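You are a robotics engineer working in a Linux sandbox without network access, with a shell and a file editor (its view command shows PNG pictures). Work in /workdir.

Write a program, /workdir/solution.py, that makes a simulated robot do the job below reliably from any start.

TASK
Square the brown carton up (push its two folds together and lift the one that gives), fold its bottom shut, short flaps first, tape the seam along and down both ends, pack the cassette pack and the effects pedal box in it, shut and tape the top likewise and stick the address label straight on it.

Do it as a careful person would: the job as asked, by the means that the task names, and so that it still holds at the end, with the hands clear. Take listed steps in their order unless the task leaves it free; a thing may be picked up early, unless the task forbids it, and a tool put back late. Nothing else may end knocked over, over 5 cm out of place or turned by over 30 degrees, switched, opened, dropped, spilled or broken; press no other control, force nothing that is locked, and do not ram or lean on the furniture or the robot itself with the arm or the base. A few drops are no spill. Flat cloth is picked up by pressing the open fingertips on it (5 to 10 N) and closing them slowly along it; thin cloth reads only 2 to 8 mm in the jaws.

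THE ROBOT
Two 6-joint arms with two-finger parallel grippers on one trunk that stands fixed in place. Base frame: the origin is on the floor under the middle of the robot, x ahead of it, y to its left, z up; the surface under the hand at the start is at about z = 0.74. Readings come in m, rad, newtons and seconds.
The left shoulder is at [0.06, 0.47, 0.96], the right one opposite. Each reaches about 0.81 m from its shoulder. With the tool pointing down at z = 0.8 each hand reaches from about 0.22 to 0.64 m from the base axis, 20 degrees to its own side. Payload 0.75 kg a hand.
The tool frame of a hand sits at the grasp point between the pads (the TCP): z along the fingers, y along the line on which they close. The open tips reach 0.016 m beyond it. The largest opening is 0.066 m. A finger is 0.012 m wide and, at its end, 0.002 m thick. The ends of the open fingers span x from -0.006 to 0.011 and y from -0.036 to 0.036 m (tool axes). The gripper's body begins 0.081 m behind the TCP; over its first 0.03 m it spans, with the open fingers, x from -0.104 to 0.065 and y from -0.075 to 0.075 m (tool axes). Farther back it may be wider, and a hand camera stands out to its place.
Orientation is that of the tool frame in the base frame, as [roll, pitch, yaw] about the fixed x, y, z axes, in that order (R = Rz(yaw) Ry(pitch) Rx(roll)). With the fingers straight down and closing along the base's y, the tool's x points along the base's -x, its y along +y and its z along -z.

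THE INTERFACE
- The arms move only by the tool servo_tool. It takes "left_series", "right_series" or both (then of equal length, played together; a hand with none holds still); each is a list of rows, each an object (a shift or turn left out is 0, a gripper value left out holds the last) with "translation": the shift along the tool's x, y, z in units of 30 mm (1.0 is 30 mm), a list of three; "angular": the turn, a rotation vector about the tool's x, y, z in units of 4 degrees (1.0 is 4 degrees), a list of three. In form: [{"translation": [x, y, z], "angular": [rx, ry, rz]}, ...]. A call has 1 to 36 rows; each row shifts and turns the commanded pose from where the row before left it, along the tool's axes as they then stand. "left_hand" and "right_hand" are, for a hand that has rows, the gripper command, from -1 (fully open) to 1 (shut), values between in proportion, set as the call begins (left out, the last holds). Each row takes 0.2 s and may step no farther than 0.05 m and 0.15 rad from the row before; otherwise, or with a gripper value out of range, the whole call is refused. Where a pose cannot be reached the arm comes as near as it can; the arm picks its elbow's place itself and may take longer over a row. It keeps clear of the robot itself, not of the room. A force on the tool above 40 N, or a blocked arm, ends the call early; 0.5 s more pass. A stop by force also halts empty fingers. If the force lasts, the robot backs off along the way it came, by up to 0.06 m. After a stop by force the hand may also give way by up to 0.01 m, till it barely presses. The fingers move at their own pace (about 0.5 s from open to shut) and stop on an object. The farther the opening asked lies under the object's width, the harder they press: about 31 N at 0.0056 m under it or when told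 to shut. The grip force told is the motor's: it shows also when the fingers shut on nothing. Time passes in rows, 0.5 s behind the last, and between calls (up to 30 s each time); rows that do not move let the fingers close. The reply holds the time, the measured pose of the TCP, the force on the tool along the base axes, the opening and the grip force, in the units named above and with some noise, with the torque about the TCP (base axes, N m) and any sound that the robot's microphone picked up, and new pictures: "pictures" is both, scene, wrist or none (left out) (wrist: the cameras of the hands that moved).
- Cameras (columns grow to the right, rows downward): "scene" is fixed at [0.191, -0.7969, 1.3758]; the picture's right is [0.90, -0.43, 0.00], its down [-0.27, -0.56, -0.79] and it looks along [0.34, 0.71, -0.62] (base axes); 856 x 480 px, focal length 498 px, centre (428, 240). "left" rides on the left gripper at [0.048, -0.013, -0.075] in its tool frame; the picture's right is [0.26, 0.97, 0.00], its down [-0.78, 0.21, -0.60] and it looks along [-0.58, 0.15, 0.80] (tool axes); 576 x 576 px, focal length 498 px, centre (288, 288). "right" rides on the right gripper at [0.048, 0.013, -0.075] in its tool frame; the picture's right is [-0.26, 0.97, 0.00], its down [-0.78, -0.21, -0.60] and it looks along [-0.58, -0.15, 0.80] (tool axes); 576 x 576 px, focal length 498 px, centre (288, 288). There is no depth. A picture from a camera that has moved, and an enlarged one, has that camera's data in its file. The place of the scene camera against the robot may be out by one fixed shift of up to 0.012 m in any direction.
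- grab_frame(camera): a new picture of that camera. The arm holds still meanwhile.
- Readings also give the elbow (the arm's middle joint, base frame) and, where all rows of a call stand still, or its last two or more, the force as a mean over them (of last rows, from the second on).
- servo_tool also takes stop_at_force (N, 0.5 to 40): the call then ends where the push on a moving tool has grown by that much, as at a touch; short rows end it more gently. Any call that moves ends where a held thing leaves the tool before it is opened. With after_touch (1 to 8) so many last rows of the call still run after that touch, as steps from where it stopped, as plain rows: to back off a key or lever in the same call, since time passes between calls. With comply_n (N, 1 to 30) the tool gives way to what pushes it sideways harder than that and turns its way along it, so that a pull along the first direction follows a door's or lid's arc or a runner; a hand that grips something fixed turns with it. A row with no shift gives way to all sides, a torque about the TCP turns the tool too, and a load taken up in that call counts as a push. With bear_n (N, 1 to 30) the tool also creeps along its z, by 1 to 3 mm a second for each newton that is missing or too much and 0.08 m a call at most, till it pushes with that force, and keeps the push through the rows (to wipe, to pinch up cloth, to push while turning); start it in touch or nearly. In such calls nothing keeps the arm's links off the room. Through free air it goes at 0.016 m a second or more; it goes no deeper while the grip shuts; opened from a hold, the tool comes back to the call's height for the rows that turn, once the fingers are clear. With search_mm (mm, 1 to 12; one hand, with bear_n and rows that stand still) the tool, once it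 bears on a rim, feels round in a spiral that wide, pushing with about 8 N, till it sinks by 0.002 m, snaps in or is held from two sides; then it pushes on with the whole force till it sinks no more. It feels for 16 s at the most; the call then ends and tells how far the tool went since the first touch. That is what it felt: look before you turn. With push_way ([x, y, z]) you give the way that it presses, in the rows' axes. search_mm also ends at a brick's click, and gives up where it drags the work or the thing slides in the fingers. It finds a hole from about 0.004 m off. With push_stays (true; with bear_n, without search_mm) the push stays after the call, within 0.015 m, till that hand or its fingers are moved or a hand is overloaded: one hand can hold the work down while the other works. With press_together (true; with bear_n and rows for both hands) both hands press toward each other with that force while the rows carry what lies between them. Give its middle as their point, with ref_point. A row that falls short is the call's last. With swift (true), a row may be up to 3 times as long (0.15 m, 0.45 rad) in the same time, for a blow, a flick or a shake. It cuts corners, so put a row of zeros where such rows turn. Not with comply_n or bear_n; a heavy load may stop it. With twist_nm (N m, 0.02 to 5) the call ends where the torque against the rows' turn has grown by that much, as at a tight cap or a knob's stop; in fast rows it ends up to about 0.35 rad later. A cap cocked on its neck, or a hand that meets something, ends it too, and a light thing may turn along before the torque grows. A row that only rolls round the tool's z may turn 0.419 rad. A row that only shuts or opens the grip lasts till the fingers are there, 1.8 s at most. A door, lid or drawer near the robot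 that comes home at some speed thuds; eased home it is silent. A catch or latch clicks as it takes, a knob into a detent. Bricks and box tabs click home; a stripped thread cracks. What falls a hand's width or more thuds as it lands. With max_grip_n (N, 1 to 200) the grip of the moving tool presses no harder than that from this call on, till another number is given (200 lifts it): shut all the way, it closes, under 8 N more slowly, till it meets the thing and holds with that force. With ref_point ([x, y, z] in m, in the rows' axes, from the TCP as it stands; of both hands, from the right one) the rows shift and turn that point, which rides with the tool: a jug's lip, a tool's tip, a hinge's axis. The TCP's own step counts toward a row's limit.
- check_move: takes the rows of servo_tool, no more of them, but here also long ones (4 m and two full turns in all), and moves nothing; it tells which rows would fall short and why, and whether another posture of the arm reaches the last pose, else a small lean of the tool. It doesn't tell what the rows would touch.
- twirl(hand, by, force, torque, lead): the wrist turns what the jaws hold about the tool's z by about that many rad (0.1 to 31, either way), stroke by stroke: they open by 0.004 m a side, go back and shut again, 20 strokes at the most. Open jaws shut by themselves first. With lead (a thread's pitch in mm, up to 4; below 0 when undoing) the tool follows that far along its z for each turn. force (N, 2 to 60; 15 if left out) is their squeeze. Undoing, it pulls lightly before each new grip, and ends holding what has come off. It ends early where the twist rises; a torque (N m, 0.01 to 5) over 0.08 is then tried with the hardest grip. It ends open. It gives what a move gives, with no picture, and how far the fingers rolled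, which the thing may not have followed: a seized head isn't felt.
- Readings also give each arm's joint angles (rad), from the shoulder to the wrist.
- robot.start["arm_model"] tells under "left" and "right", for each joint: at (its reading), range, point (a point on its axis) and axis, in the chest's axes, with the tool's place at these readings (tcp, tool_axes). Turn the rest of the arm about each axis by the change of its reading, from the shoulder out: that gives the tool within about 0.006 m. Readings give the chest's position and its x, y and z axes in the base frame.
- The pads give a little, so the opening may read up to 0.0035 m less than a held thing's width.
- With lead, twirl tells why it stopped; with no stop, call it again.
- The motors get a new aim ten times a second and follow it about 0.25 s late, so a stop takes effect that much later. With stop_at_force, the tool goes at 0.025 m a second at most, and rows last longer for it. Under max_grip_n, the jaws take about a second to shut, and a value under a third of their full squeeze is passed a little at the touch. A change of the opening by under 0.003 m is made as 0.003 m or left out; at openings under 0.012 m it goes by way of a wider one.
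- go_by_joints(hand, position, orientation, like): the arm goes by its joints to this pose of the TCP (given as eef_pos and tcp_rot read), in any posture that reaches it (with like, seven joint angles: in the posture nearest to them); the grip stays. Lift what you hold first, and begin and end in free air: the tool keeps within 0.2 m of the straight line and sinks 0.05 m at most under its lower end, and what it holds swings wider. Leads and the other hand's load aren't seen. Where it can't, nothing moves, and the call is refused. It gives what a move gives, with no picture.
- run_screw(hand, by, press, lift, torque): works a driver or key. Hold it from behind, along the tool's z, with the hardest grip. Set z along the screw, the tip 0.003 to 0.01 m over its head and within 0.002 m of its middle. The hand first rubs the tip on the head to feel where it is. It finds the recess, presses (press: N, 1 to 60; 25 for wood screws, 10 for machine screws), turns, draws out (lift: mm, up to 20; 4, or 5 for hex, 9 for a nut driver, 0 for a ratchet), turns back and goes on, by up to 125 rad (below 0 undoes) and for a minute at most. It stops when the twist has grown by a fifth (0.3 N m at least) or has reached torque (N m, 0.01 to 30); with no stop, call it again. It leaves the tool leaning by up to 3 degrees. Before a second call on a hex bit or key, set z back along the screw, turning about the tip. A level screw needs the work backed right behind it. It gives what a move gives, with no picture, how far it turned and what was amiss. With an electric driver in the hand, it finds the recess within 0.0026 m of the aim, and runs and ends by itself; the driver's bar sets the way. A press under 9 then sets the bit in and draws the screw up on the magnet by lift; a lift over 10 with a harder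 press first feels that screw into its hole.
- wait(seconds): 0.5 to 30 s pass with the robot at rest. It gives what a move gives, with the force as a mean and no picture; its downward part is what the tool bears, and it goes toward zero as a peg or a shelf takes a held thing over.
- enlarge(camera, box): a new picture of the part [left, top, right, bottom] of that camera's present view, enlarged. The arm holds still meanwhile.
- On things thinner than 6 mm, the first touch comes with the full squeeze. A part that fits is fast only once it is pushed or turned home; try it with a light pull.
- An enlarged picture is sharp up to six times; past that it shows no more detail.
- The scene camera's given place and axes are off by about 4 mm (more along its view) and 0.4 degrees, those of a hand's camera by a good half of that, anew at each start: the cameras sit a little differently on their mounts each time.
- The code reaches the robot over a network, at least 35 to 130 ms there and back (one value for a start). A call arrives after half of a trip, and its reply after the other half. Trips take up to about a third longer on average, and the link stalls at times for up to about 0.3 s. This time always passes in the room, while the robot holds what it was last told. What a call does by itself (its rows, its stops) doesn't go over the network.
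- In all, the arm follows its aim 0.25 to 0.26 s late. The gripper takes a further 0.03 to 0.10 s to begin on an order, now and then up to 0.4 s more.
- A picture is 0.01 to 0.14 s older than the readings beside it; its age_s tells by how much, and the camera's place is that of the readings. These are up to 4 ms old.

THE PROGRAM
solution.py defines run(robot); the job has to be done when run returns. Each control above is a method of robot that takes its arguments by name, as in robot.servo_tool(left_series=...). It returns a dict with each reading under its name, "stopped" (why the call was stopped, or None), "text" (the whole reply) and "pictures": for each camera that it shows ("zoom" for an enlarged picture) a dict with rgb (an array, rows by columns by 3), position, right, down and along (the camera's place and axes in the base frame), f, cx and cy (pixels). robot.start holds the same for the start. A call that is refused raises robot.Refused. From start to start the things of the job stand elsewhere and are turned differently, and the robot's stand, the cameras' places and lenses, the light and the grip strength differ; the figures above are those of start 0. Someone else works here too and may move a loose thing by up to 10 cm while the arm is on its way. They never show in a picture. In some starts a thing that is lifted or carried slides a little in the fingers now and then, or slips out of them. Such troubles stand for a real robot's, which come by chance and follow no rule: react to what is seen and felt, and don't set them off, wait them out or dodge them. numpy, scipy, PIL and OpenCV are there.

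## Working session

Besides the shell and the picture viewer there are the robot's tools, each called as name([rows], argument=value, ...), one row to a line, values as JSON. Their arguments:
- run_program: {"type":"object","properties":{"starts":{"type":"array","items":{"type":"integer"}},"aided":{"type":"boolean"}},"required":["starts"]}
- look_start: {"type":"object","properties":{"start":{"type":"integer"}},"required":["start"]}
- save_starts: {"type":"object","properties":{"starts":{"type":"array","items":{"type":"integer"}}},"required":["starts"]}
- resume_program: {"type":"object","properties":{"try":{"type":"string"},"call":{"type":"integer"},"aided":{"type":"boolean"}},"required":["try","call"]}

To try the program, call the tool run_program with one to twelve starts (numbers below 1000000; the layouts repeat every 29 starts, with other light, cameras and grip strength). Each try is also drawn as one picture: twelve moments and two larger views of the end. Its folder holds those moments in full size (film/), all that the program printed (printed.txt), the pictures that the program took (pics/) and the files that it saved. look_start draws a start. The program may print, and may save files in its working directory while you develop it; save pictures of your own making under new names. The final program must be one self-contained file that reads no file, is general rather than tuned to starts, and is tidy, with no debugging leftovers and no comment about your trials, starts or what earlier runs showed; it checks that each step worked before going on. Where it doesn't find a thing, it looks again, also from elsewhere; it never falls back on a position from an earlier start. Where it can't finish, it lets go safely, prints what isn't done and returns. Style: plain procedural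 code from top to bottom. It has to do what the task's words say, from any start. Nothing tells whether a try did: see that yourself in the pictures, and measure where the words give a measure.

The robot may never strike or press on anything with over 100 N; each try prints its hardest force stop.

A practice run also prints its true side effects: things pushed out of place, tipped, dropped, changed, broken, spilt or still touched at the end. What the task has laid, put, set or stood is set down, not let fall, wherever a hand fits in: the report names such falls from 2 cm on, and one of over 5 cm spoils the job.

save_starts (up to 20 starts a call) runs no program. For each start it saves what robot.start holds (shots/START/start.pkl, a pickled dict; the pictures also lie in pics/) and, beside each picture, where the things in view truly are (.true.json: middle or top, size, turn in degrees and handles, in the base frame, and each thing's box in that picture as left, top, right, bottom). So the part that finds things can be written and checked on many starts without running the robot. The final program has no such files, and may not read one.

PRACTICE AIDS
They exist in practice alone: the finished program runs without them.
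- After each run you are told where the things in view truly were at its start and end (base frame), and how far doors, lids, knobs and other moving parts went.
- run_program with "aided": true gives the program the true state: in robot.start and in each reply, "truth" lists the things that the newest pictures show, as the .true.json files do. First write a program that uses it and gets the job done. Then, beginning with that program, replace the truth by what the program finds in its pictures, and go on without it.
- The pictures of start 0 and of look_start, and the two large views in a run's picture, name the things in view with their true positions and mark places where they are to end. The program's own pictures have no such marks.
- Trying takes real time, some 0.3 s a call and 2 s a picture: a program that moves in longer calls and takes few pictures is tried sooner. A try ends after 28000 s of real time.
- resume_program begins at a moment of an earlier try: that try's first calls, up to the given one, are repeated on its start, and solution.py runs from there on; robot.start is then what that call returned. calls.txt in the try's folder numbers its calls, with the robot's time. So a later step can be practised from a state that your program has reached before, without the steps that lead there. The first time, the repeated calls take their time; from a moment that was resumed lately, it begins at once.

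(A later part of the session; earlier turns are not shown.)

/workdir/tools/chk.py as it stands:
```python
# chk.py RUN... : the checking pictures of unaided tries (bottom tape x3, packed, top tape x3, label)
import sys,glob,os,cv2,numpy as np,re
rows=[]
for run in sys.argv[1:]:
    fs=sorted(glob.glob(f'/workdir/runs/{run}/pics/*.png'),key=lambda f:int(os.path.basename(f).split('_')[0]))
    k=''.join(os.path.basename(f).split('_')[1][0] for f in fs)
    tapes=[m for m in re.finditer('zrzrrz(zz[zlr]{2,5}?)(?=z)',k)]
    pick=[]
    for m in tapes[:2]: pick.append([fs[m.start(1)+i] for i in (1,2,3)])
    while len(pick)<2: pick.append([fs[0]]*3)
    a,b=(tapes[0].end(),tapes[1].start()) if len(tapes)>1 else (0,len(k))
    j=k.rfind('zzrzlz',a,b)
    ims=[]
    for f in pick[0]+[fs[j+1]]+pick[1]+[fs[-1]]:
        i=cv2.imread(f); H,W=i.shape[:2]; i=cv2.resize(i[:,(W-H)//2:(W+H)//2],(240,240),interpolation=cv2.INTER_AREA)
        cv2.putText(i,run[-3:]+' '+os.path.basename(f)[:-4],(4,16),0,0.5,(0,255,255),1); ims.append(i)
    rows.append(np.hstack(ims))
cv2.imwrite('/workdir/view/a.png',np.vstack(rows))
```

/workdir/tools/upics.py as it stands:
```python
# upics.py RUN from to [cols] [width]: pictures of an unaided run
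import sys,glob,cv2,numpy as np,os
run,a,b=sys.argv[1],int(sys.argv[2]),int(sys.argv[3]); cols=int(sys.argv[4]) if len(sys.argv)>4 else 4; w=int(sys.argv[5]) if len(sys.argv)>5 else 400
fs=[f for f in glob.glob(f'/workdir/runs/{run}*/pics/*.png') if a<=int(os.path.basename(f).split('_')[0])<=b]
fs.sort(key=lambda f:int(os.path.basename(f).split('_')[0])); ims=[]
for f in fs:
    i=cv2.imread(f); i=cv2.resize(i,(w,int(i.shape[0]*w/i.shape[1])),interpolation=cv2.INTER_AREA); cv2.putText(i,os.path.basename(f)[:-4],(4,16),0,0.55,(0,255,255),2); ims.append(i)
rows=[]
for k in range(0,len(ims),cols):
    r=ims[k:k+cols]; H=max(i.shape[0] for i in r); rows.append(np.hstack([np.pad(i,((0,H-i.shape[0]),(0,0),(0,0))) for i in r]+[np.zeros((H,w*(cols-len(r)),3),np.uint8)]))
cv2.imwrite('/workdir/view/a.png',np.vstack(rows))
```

View /workdir/view/a.png

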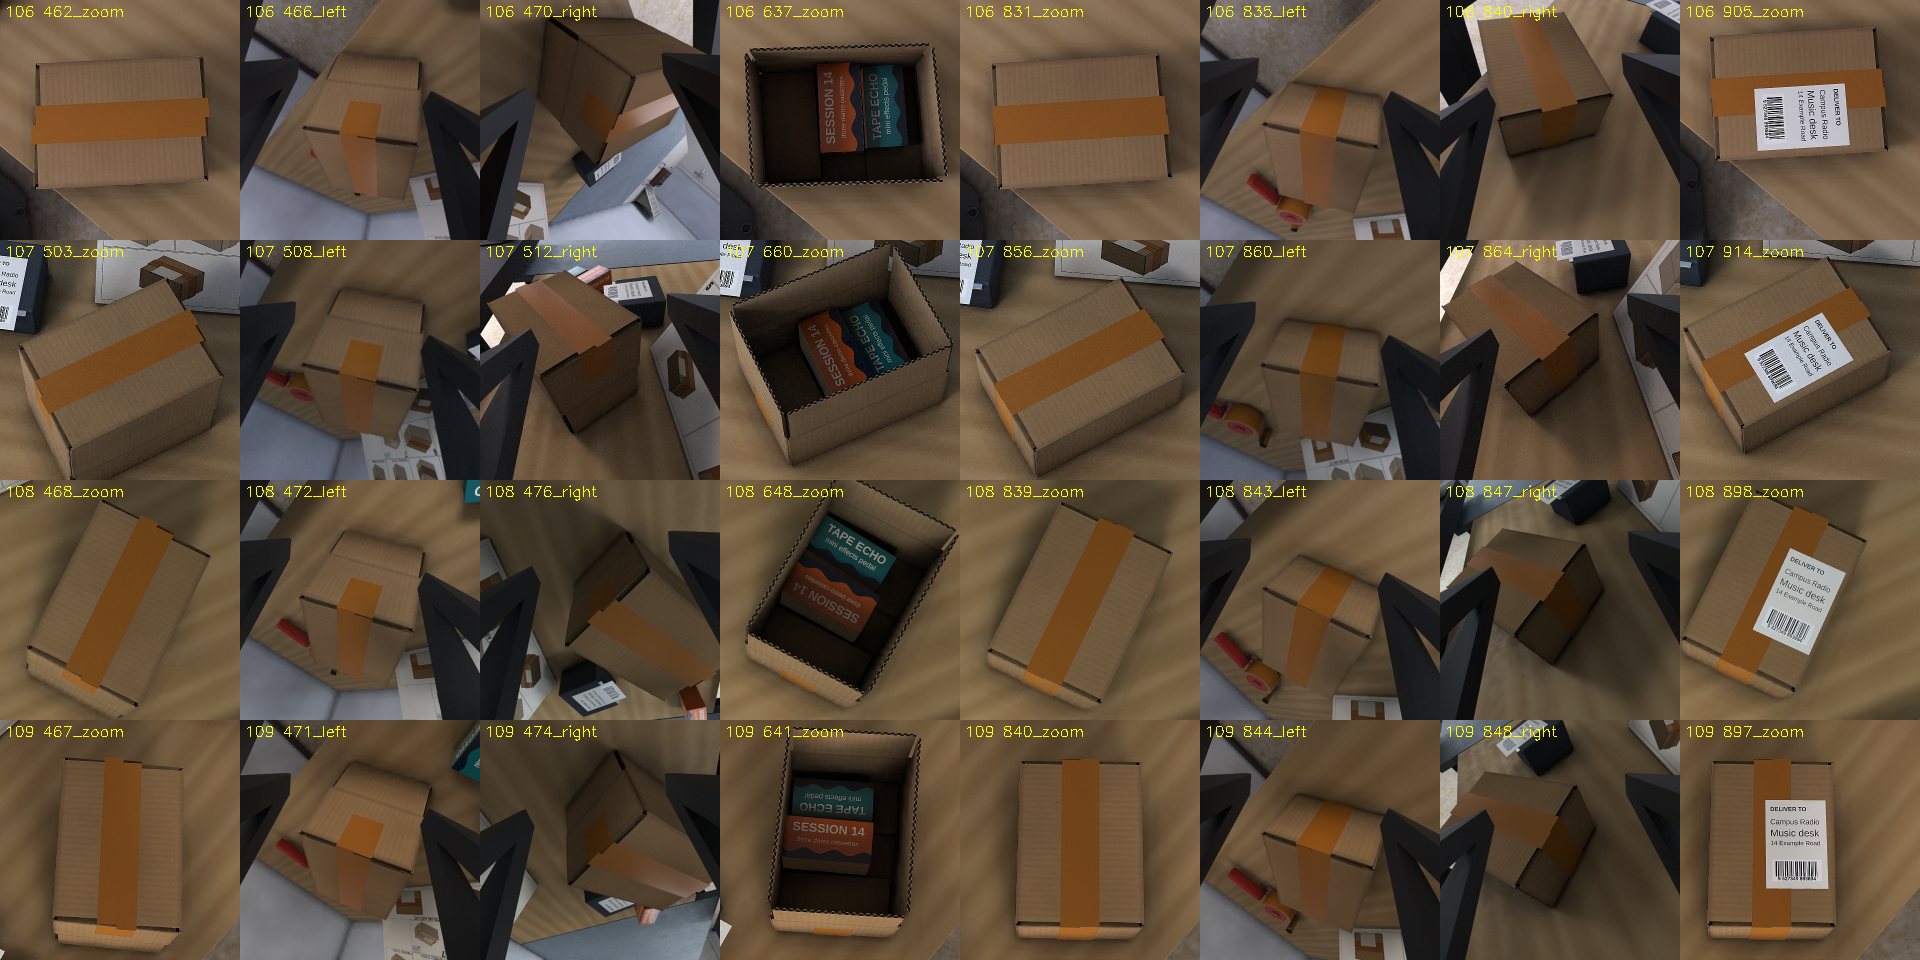

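```bash
cd /workdir; ls runs/132_start106/pics/*.png | xargs -n1 basename | sed 's/.png//' | sort -n | grep -n -B6 -A5 scene | tr '\n' ' ' | cut -c1-900; echo
```

```text
1-000_left 2-000_right 3:000_scene 4:006_scene 5-007_zoom 6-013_left 7-016_left 8-023_left 9-030_left -- 24-118_right 25-123_right 26-129_right 27-136_right 28-140_right 29-146_right 30:154_scene 31-160_right 32-161_zoom 33-166_right 34-167_zoom 35-174_left -- 157-831_zoom 158-835_left 159-840_right 160-841_zoom 161-846_left 162-847_zoom 163:855_scene 164-856_zoom 165-857_zoom 166-861_left 167-862_zoom 168-869_zoom 
```

run_program(starts=[110,116,118,121,123,126])

```text
start 110: the program ran to its end; ended at 1359 s after 826 calls; force stops 0; side effects: none; picture: runs/133_start110/film.png
truly, at the start (base frame, m): cassette pack middle [0.39, 0.178, 0.775], turned 175.0 degrees; brown carton inside top [0.327, -0.143, 0.818], turned -52.0 degrees; effects pedal box middle [0.27, 0.206, 0.764], turned -101.0 degrees; address label middle [0.601, 0.157, 0.815], turned -87.0 degrees; brown carton left wall middle [0.344, -0.091, 0.748], turned to 2.0 degrees (shut 90.0, open 0.0); brown carton back wall middle [0.455, -0.233, 0.751], turned to 178.0 degrees (shut 90.0, open 0.0); brown carton left top flap middle [0.41, -0.039, 0.748], turned to 0.0 degrees (shut 90.0, open 0.0); brown carton front top flap middle [0.432, -0.06, 0.742], turned to 0.0 degrees (shut 90.0, open 0.0); brown carton left bottom flap middle [0.277, -0.144, 0.748], turned to 0.0 degrees (shut 90.0, open 0.0); brown carton front bottom flap middle [0.293, -0.17, 0.742], turned to 0.0 degrees (shut 90.0, open 0.0); brown carton back top flap middle [0.525, -0.178, 0.751], turned to 0.0 degrees (shut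 90.0, open 0.0); brown carton back bottom flap middle [0.385, -0.288, 0.751], turned to 0.0 degrees (shut 90.0, open 0.0); label feeder middle [0.627, 0.158, 0.777], turned -87.0 degrees; red tape gun middle [0.491, -0.499, 0.769], turned 33.0 degrees; carton leaflet middle [0.782, -0.153, 0.873], turned -86.0 degrees
truly, at the end (base frame, m): brown carton middle [0.388, -0.221, 0.792], turned 131.0 degrees; address label middle [0.421, -0.192, 0.845], turned -139.0 degrees; red tape gun middle [0.49, -0.504, 0.769], turned 31.0 degrees; brown carton front top flap middle [0.416, -0.196, 0.843], turned to 90.2 degrees (shut 90.0, open 0.0); brown carton left top flap middle [0.49, -0.222, 0.839], turned to 89.9 degrees (shut 90.0, open 0.0); brown carton left wall middle [0.516, -0.25, 0.792], turned to 89.6 degrees (shut 90.0, open 0.0); brown carton back top flap middle [0.474, -0.144, 0.843], turned to 90.2 degrees (shut 90.0, open 0.0); brown carton right top flap middle [0.4, -0.118, 0.832], turned to 100.6 degrees (shut 90.0, open 0.0)
truly, parts that move: brown carton left wall turns from 90 (shut) to 0 (open) degrees: 2 at the start, 2 to 133 on the way, 89.6 at the end; brown carton back wall turns from 90 (shut) to 0 (open) degrees: 178 at the start, 47 to 178 on the way, 90.4 at the end; brown carton left top flap turns from 90 (shut) to 0 (open) degrees: 0 at the start, 0 to 105 on the way, 89.9 at the end; brown carton front top flap turns from 90 (shut) to 0 (open) degrees: 0 at the start, -0.2 to 90.3 on the way, 90.2 at the end; brown carton left bottom flap turns from 90 (shut) to 0 (open) degrees: 0 at the start, 0 to 105.9 on the way, 89.7 at the end; brown carton front bottom flap turns from 90 (shut) to 0 (open) degrees: 0 at the start,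 -1.2 to 90.3 on the way, 90 at the end; brown carton back top flap turns from 90 (shut) to 0 (open) degrees: 0 at the start, -1.5 to 90.4 on the way, 90.2 at the end; brown carton back bottom flap turns from 90 (shut) to 0 (open) degrees: 0 at the start, 0 to 90.4 on the way, 90 at the end
The carton is packed, taped and labelled.

start 116: the program ran to its end; ended at 1414 s after 849 calls; force stops 0; side effects: none; picture: runs/133_start116/film.png
truly, at the start (base frame, m): brown carton middle [0.459, -0.203, 0.742], turned -56.0 degrees; cassette pack middle [0.473, 0.024, 0.775], turned 75.0 degrees; brown carton inside top [0.422, -0.228, 0.818], turned -56.0 degrees; effects pedal box middle [0.35, 0.133, 0.764], turned -138.0 degrees; address label middle [0.612, 0.03, 0.815], turned -129.0 degrees; brown carton left top flap middle [0.512, -0.13, 0.748], turned to 0.0 degrees (shut 90.0, open 0.0); brown carton left wall middle [0.442, -0.178, 0.748], turned to 2.0 degrees (shut 90.0, open 0.0); brown carton left bottom flap middle [0.372, -0.226, 0.748], turned to 0.0 degrees (shut 90.0, open 0.0); brown carton front bottom flap middle [0.385, -0.253, 0.742], turned to 0.0 degrees (shut 90.0, open 0.0); label feeder middle [0.632, 0.014, 0.777], turned -129.0 degrees; brown carton front top flap middle [0.532, -0.153, 0.742], turned to 0.0 degrees (shut 90.0, open 0.0); brown carton back bottom flap middle [0.47, -0.377, 0.751], turned to 0.0 degrees (shut 90.0, open 0.0); brown carton back wall middle [0.543, -0.327, 0.751], turned to 178.0 degrees (shut 90.0, open 0.0); brown carton back top flap middle [0.617, -0.277, 0.751], turned to 0.0 degrees (shut 90.0, open 0.0)
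truly, at the end (base frame, m): brown carton middle [0.378, -0.226, 0.792], turned 133.0 degrees; address label middle [0.408, -0.195, 0.845], turned -137.0 degrees; red tape gun middle [0.533, -0.592, 0.769], turned -5.0 degrees; brown carton left top flap middle [0.481, -0.224, 0.839], turned to 90.0 degrees (shut 90.0, open 0.0); brown carton front top flap middle [0.406, -0.2, 0.843], turned to 90.3 degrees (shut 90.0, open 0.0); brown carton left wall middle [0.507, -0.251, 0.792], turned to 89.5 degrees (shut 90.0, open 0.0)
truly, parts that move: brown carton left top flap turns from 90 (shut) to 0 (open) degrees: 0 at the start, 0 to 109.9 on the way, 90 at the end; brown carton left wall turns from 90 (shut) to 0 (open) degrees: 2 at the start, 2 to 135 on the way, 89.5 at the end; brown carton left bottom flap turns from 90 (shut) to 0 (open) degrees: 0 at the start, 0 to 114.2 on the way, 89.7 at the end; brown carton front bottom flap turns from 90 (shut) to 0 (open) degrees: 0 at the start, -2.1 to 90.4 on the way, 90 at the end; brown carton front top flap turns from 90 (shut) to 0 (open) degrees: 0 at the start, -0.6 to 90.4 on the way, 90.3 at the end; brown carton back bottom flap turns from 90 (shut) to 0 (open) degrees: 0 at the start, 0 to 90.3 on the way, 90 at the end; brown carton back wall turns from 90 (shut) to 0 (open) degrees: 178 at the start, 45 to 178 on the way, 90.5 at the end; brown carton back top flap turns from 90 (shut) to 0 (open) degrees: 0 at the start, -0.3 to 90.4 on the way, 90.2 at the end
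The carton is packed, taped and labelled.

start 118: the program ran to its end; ended at 1349 s after 867 calls; force stops 0; side effects: none; picture: runs/133_start118/film.png
truly, at the start (base frame, m): brown carton middle [0.49, -0.055, 0.742], turned -90.0 degrees; cassette pack middle [0.506, 0.219, 0.775], turned -127.0 degrees; brown carton inside top [0.445, -0.055, 0.818], turned -90.0 degrees; effects pedal box middle [0.401, 0.102, 0.764], turned 19.0 degrees; address label middle [0.62, 0.24, 0.815], turned -90.0 degrees; brown carton front bottom flap middle [0.401, -0.055, 0.742], turned to 0.0 degrees (shut 90.0, open 0.0); brown carton left bottom flap middle [0.405, -0.025, 0.748], turned to 0.0 degrees (shut 90.0, open 0.0); brown carton back bottom flap middle [0.401, -0.205, 0.751], turned to 0.0 degrees (shut 90.0, open 0.0); brown carton left wall middle [0.49, -0.025, 0.748], turned to 2.0 degrees (shut 90.0, open 0.0); brown carton back wall middle [0.49, -0.205, 0.751], turned to 178.0 degrees (shut 90.0, open 0.0); label feeder middle [0.646, 0.24, 0.777], turned -90.0 degrees; brown carton left top flap middle [0.575, -0.025, 0.748], turned to 0.0 degrees (shut 90.0, open 0.0); brown carton front top flap middle [0.579, -0.055, 0.742], turned to 0.0 degrees (shut 90.0, open 0.0); brown carton back top flap middle [0.579, -0.205, 0.751], turned to 0.0 degrees (shut 90.0, open 0.0)
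truly, at the end (base frame, m): brown carton middle [0.388, -0.225, 0.792], turned 133.0 degrees; address label middle [0.62, 0.24, 0.815], turned -90.0 degrees; red tape gun middle [0.599, -0.581, 0.786], turned 7.0 degrees; brown carton left top flap middle [0.49, -0.223, 0.839], turned to 90.0 degrees (shut 90.0, open 0.0); brown carton front top flap middle [0.416, -0.2, 0.843], turned to 90.2 degrees (shut 90.0, open 0.0); brown carton left wall middle [0.516, -0.251, 0.792], turned to 89.1 degrees (shut 90.0, open 0.0); label feeder middle [0.646, 0.24, 0.777], turned -90.0 degrees
truly, parts that move: brown carton front bottom flap turns from 90 (shut) to 0 (open) degrees: 0 at the start, -0.5 to 90.3 on the way, 90 at the end; brown carton left bottom flap turns from 90 (shut) to 0 (open) degrees: 0 at the start, 0 to 107.5 on the way, 89.7 at the end; brown carton back bottom flap turns from 90 (shut) to 0 (open) degrees: 0 at the start, -1.5 to 90.3 on the way, 90 at the end; brown carton left wall turns from 90 (shut) to 0 (open) degrees: 2 at the start, 2 to 132.5 on the way, 89.1 at the end; brown carton back wall turns from 90 (shut) to 0 (open) degrees: 178 at the start, 47.5 to 178 on the way, 90.9 at the end; brown carton left top flap turns from 90 (shut) to 0 (open) degrees: 0 at the start, -0.4 to 104.5 on the way, 90 at the end; brown carton front top flap turns from 90 (shut) to 0 (open) degrees: 0 at the start, 0 to 90.3 on the way, 90.2 at the end; brown carton back top flap turns from 90 (shut) to 0 (open) degrees: 0 at the start, -1.3 to 90.4 on the way, 90.3 at the end
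Trying again, since something slipped out of the right hand.
Trying again, since something slipped out of the right hand.
Trying again, since the tape gun was not found.
Stopped, since the tape gun was not found. Not done: shutting and taping the top, sticking the label on.

start 121: the program ran to its end; ended at 1423 s after 867 calls; force stops 0; side effects: none; picture: runs/133_start121/film.png
truly, at the start (base frame, m): brown carton middle [0.464, -0.137, 0.742], turned -59.0 degrees; cassette pack middle [0.423, 0.248, 0.775], turned -107.0 degrees; brown carton inside top [0.426, -0.16, 0.818], turned -59.0 degrees; effects pedal box middle [0.457, 0.085, 0.764], turned 73.0 degrees; address label middle [0.646, 0.123, 0.815], turned -124.0 degrees; brown carton left bottom flap middle [0.376, -0.154, 0.748], turned to 0.0 degrees (shut 90.0, open 0.0); brown carton front bottom flap middle [0.387, -0.182, 0.742], turned to 0.0 degrees (shut 90.0, open 0.0); brown carton left wall middle [0.449, -0.111, 0.748], turned to 2.0 degrees (shut 90.0, open 0.0); brown carton left top flap middle [0.522, -0.068, 0.748], turned to 0.0 degrees (shut 90.0, open 0.0); brown carton front top flap middle [0.54, -0.092, 0.742], turned to 0.0 degrees (shut 90.0, open 0.0); label feeder middle [0.667, 0.108, 0.777], turned -124.0 degrees; brown carton back bottom flap middle [0.464, -0.311, 0.751], turned to 0.0 degrees (shut 90.0, open 0.0)
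truly, at the end (base frame, m): brown carton middle [0.393, -0.223, 0.792], turned 131.0 degrees; address label middle [0.425, -0.194, 0.845], turned -139.0 degrees; red tape gun middle [0.545, -0.464, 0.769], turned 34.0 degrees
truly, parts that move: brown carton left bottom flap turns from 90 (shut) to 0 (open) degrees: 0 at the start, -0.3 to 107.1 on the way, 89.7 at the end; brown carton front bottom flap turns from 90 (shut) to 0 (open) degrees: 0 at the start, -0.5 to 90.3 on the way, 90 at the end; brown carton left wall turns from 90 (shut) to 0 (open) degrees: 2 at the start, 2 to 135 on the way, 89.8 at the end; brown carton left top flap turns from 90 (shut) to 0 (open) degrees: 0 at the start, 0 to 103.6 on the way, 89.9 at the end; brown carton front top flap turns from 90 (shut) to 0 (open) degrees: 0 at the start, -0.4 to 90.3 on the way, 90.2 at the end; brown carton back bottom flap turns from 90 (shut) to 0 (open) degrees: 0 at the start, -0.2 to 90.3 on the way, 90 at the end; brown carton back wall turns from 90 (shut) to 0 (open) degrees: 178 at the start, 45 to 178 on the way, 90.2 at the end; brown carton back top flap turns from 90 (shut) to 0 (open) degrees: 0 at the start, -0.2 to 90.4 on the way, 90.2 at the end
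Trying again, since something slipped out of the left hand.
Trying again, since a finger met something at the cassette pack.
The carton is packed, taped and labelled.

start 123: the program ran to its end; ended at 1315 s after 835 calls; force stops 0; side effects: none; picture: runs/133_start123/film.png
truly, at the start (base frame, m): brown carton middle [0.509, -0.198, 0.742], turned -104.0 degrees; cassette pack middle [0.522, 0.116, 0.775], turned 99.0 degrees; brown carton inside top [0.465, -0.188, 0.818], turned -104.0 degrees; effects pedal box middle [0.412, 0.169, 0.764], turned 93.0 degrees; address label middle [0.652, 0.161, 0.815], turned -115.0 degrees; brown carton left bottom flap middle [0.433, -0.149, 0.748], turned to 0.0 degrees (shut 90.0, open 0.0); brown carton front bottom flap middle [0.422, -0.177, 0.742], turned to 0.0 degrees (shut 90.0, open 0.0); brown carton back bottom flap middle [0.387, -0.323, 0.751], turned to 0.0 degrees (shut 90.0, open 0.0); brown carton left wall middle [0.516, -0.169, 0.748], turned to 2.0 degrees (shut 90.0, open 0.0); brown carton back wall middle [0.473, -0.344, 0.751], turned to 178.0 degrees (shut 90.0, open 0.0); brown carton left top flap middle [0.598, -0.189, 0.748], turned to 0.0 degrees (shut 90.0, open 0.0); brown carton front top flap middle [0.595, -0.219, 0.742], turned to 0.0 degrees (shut 90.0, open 0.0); brown carton back top flap middle [0.56, -0.365, 0.751], turned to 0.0 degrees (shut 90.0, open 0.0); label feeder middle [0.676, 0.15, 0.777], turned -115.0 degrees
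truly, at the end (base frame, m): brown carton middle [0.39, -0.218, 0.792], turned 132.0 degrees; address label middle [0.424, -0.187, 0.845], turned -137.0 degrees; brown carton front top flap middle [0.419, -0.192, 0.843], turned to 90.3 degrees (shut 90.0, open 0.0); brown carton left top flap middle [0.493, -0.217, 0.839], turned to 89.9 degrees (shut 90.0, open 0.0); brown carton left wall middle [0.519, -0.244, 0.792], turned to 89.2 degrees (shut 90.0, open 0.0); red tape gun middle [0.565, -0.565, 0.769], turned -5.0 degrees; brown carton back top flap middle [0.474, -0.139, 0.843], turned to 90.2 degrees (shut 90.0, open 0.0); brown carton right top flap middle [0.4, -0.115, 0.837], turned to 93.5 degrees (shut 90.0, open 0.0)
truly, parts that move: brown carton left bottom flap turns from 90 (shut) to 0 (open) degrees: 0 at the start, -0.3 to 108.7 on the way, 89.7 at the end; brown carton front bottom flap turns from 90 (shut) to 0 (open) degrees: 0 at the start, -0.4 to 90.3 on the way, 90 at the end; brown carton back bottom flap turns from 90 (shut) to 0 (open) degrees: 0 at the start, 0 to 90.3 on the way, 90 at the end; brown carton left wall turns from 90 (shut) to 0 (open) degrees: 2 at the start, 2 to 133.7 on the way, 89.2 at the end; brown carton back wall turns from 90 (shut) to 0 (open) degrees: 178 at the start, 46.3 to 178 on the way, 90.8 at the end; brown carton left top flap turns from 90 (shut) to 0 (open) degrees: 0 at the start, -0.1 to 106.3 on the way, 89.9 at the end; brown carton front top flap turns from 90 (shut) to 0 (open) degrees: 0 at the start, -0.5 to 90.3 on the way, 90.3 at the end; brown carton back top flap turns from 90 (shut) to 0 (open) degrees: 0 at the start, -1.5 to 90.3 on the way, 90.2 at the end
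The carton is packed, taped and labelled.

start 126: the program ran to its end; ended at 1372 s after 862 calls; force stops 0; side effects: none; picture: runs/133_start126/film.png
truly, at the start (base frame, m): cassette pack middle [0.523, 0.018, 0.775], turned 8.0 degrees; brown carton inside top [0.469, -0.146, 0.818], turned -105.0 degrees; effects pedal box middle [0.352, 0.065, 0.764], turned -62.0 degrees; address label middle [0.511, 0.137, 0.815], turned -55.0 degrees; label feeder middle [0.532, 0.152, 0.777], turned -55.0 degrees; brown carton back bottom flap middle [0.389, -0.28, 0.751], turned to 0.0 degrees (shut 90.0, open 0.0); brown carton back wall middle [0.475, -0.303, 0.751], turned to 178.0 degrees (shut 90.0, open 0.0); brown carton front bottom flap middle [0.427, -0.135, 0.742], turned to 0.0 degrees (shut 90.0, open 0.0); brown carton left bottom flap middle [0.438, -0.107, 0.748], turned to 0.0 degrees (shut 90.0, open 0.0); brown carton left wall middle [0.52, -0.129, 0.748], turned to 2.0 degrees (shut 90.0, open 0.0); brown carton back top flap middle [0.56, -0.325, 0.751], turned to 0.0 degrees (shut 90.0, open 0.0); brown carton front top flap middle [0.598, -0.18, 0.742], turned to 0.0 degrees (shut 90.0, open 0.0); brown carton left top flap middle [0.602, -0.15, 0.748], turned to 0.0 degrees (shut 90.0, open 0.0); red tape gun middle [0.491, -0.593, 0.769], turned 30.0 degrees
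truly, at the end (base frame, m): brown carton middle [0.387, -0.225, 0.792], turned 133.0 degrees; address label middle [0.417, -0.196, 0.845], turned -137.0 degrees; red tape gun middle [0.489, -0.594, 0.769], turned 29.0 degrees; brown carton left top flap middle [0.489, -0.222, 0.839], turned to 89.9 degrees (shut 90.0, open 0.0); brown carton front top flap middle [0.415, -0.199, 0.843], turned to 90.3 degrees (shut 90.0, open 0.0); brown carton left wall middle [0.515, -0.25, 0.792], turned to 89.0 degrees (shut 90.0, open 0.0); label feeder middle [0.532, 0.152, 0.777], turned -55.0 degrees
truly, parts that move: brown carton back bottom flap turns from 90 (shut) to 0 (open) degrees: 0 at the start, 0 to 90.3 on the way, 90 at the end; brown carton back wall turns from 90 (shut) to 0 (open) degrees: 178 at the start, 46.1 to 178 on the way, 91 at the end; brown carton front bottom flap turns from 90 (shut) to 0 (open) degrees: 0 at the start, -0.2 to 90.4 on the way, 90 at the end; brown carton left bottom flap turns from 90 (shut) to 0 (open) degrees: 0 at the start, 0 to 105.7 on the way, 89.7 at the end; brown carton left wall turns from 90 (shut) to 0 (open) degrees: 2 at the start, 2 to 133.9 on the way, 89 at the end; brown carton back top flap turns from 90 (shut) to 0 (open) degrees: 0 at the start, -0.8 to 90.3 on the way, 90.2 at the end; brown carton front top flap turns from 90 (shut) to 0 (open) degrees: 0 at the start, -0.4 to 90.3 on the way, 90.3 at the end; brown carton left top flap turns from 90 (shut) to 0 (open) degrees: 0 at the start, 0 to 105.6 on the way, 89.9 at the end
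The carton is packed, taped and labelled.
```

```bash
cd /workdir; python3 tools/chk.py 133_start110 133_start116 133_start121 133_start123 133_start126; cp view/a.png view/chk133.png; ls runs/133_start118/pics/*.png | xargs -n1 basename | sed 's/.png//' | sort -n | tail -62 | tr '\n' ' '
```

```text
641_right 642_zoom 646_right 647_zoom 654_zoom 667_zoom 668_zoom 672_right 673_zoom 701_left 702_zoom 705_right 706_zoom 717_right 718_zoom 722_left 723_zoom 748_left 749_zoom 752_left 753_zoom 766_left 767_zoom 772_left 773_zoom 780_zoom 784_right 785_zoom 792_right 793_zoom 796_zoom 797_right 800_zoom 801_right 807_zoom 808_right 840_zoom 841_right 845_zoom 846_right 852_scene 853_zoom 854_scene 855_scene 858_right 862_left 867_right 872_left 877_left 882_right 886_right 890_scene 891_zoom 892_scene 893_scene 896_right 900_left 904_right 909_left 914_left 918_right 922_right 
```

View /workdir/view/chk133.png

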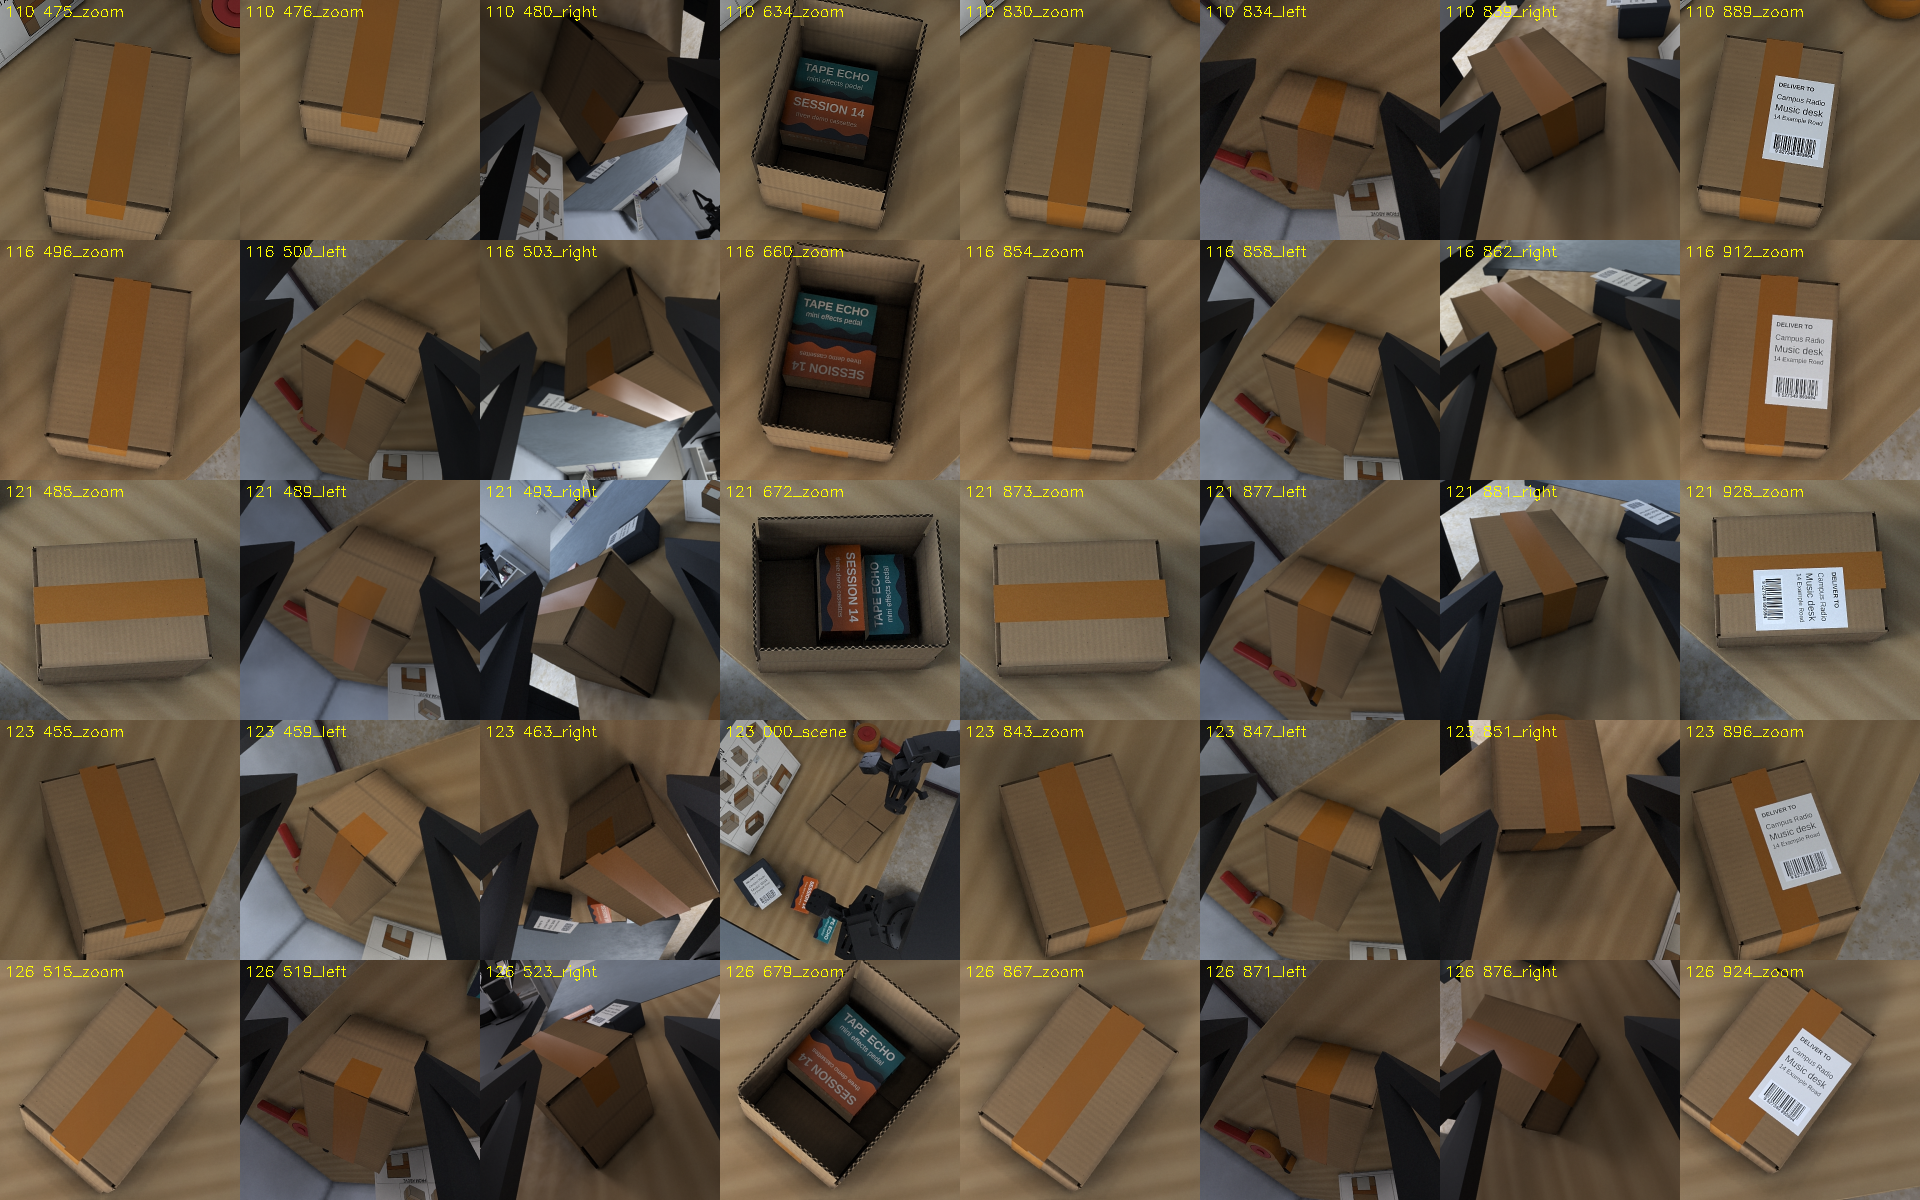

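```bash
cd /workdir; python3 tools/upics.py 133_start123 620 660 5 300; cp view/a.png view/b.png; python3 tools/upics.py 133_start118 790 860 4 420; sed -n 770,815p runs/133_start118/calls.txt | tr '\n' ';'
```

```text
770 1232.8 s servo_tool;771 1237.2 s servo_tool;772 1239.5 s servo_tool;773 1244.5 s servo_tool;774 1246.1 s go_by_joints;775 1247.8 s go_by_joints;776 1249.4 s go_by_joints;777 1253.6 s servo_tool;778 1253.6 s enlarge;779 1253.7 s grab_frame;780 1257.4 s go_by_joints;781 1259.3 s go_by_joints;782 1260.6 s go_by_joints;783 1260.7 s enlarge;784 1260.9 s grab_frame;785 1264.7 s servo_tool;786 1265.6 s servo_tool;787 1266.6 s servo_tool;788 1268.4 s go_by_joints;789 1270.2 s go_by_joints;790 1270.3 s grab_frame;791 1270.4 s enlarge;792 1270.8 s grab_frame;793 1271.7 s grab_frame;794 1273.7 s go_by_joints;795 1275.1 s servo_tool;796 1275.1 s grab_frame;797 1277.0 s go_by_joints;798 1278.4 s go_by_joints;799 1279.7 s servo_tool;800 1279.8 s grab_frame;801 1281.8 s go_by_joints;802 1283.2 s go_by_joints;803 1284.4 s go_by_joints;804 1285.3 s servo_tool;805 1285.4 s grab_frame;806 1287.4 s go_by_joints;807 1288.6 s go_by_joints;808 1290.2 s go_by_joints;809 1291.2 s servo_tool;810 1291.2 s grab_frame;811 1293.4 s go_by_joints;812 1294.6 s go_by_joints;813 1295.7 s go_by_joints;814 1296.6 s servo_tool;815 1296.7 s grab_frame;
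```

View /workdir/view/b.png

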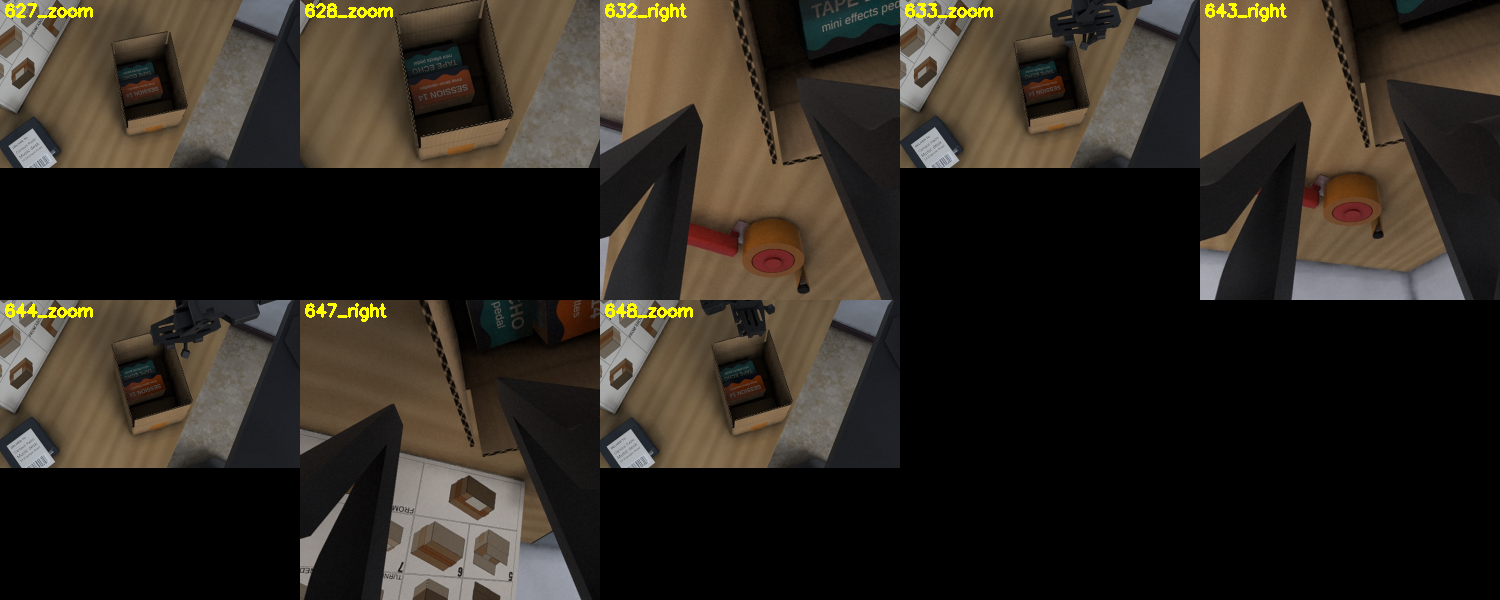

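View /workdir/view/a.png

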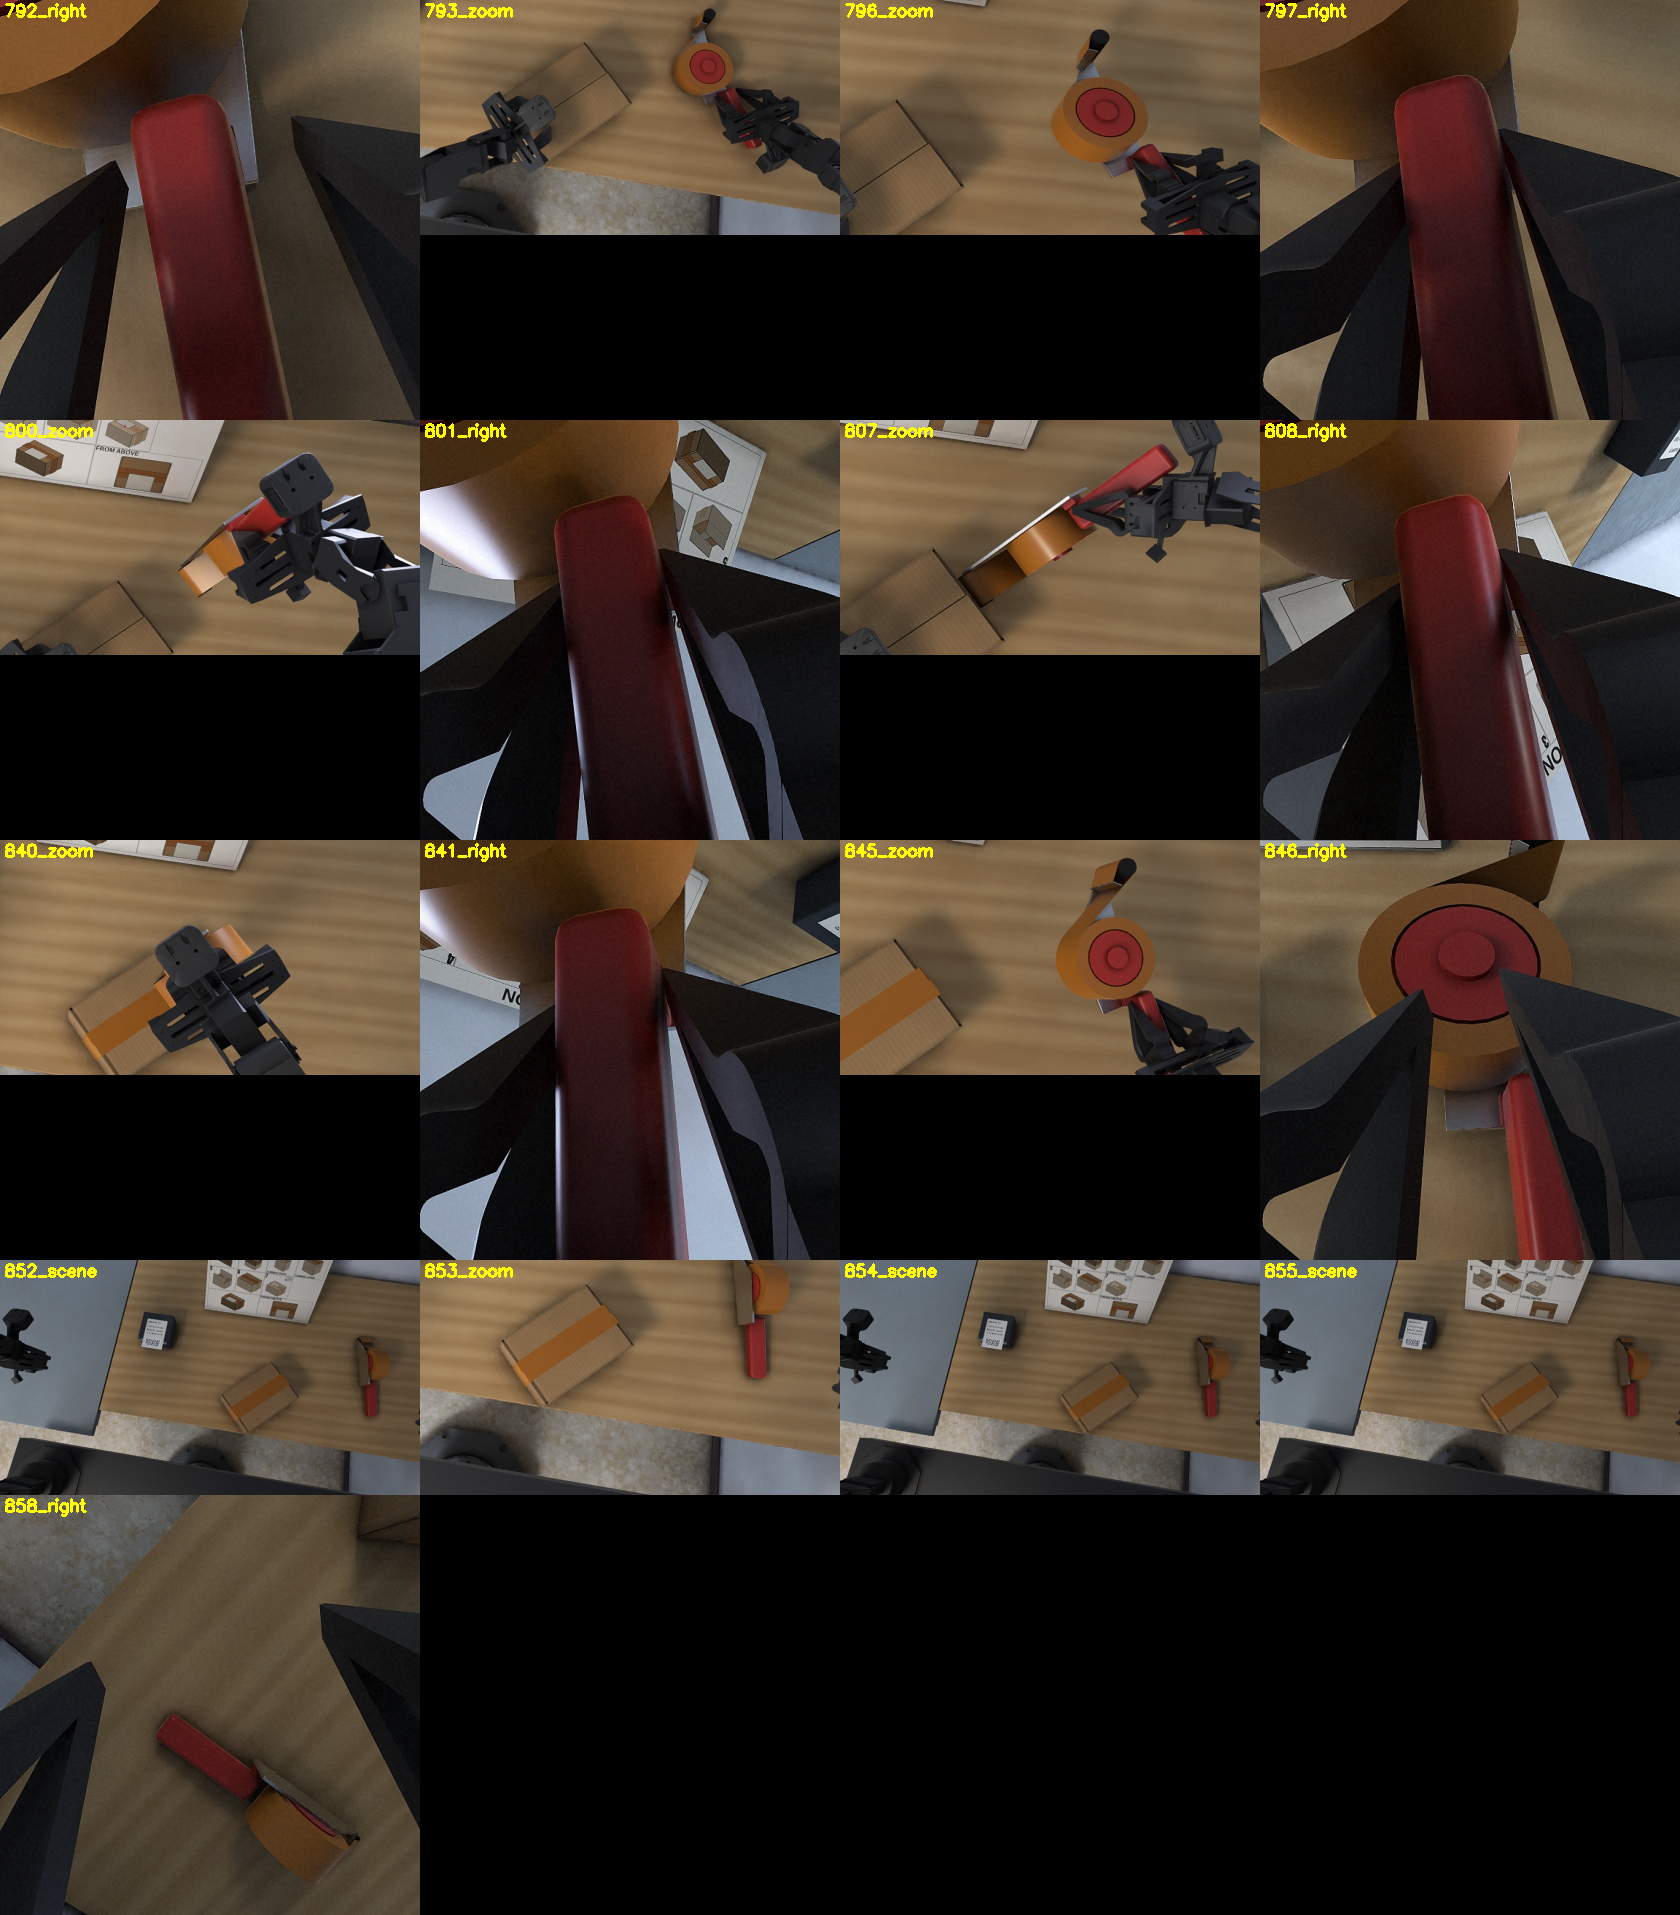

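```bash
cd /workdir && cmp solution.py bak/12/solution_final.py && echo same && wc -l solution.py && python3 -m py_compile solution.py && echo compiles; grep -nE "open\(|pickle|truth|np\.load|imread|imwrite|\.save\(" solution.py | head -20; ls runs | tail -12
```

```text
same
2697 solution.py
compiles
131_start31
131_start40
132_start106
132_start107
132_start108
132_start109
133_start110
133_start116
133_start118
133_start121
133_start123
133_start126
```

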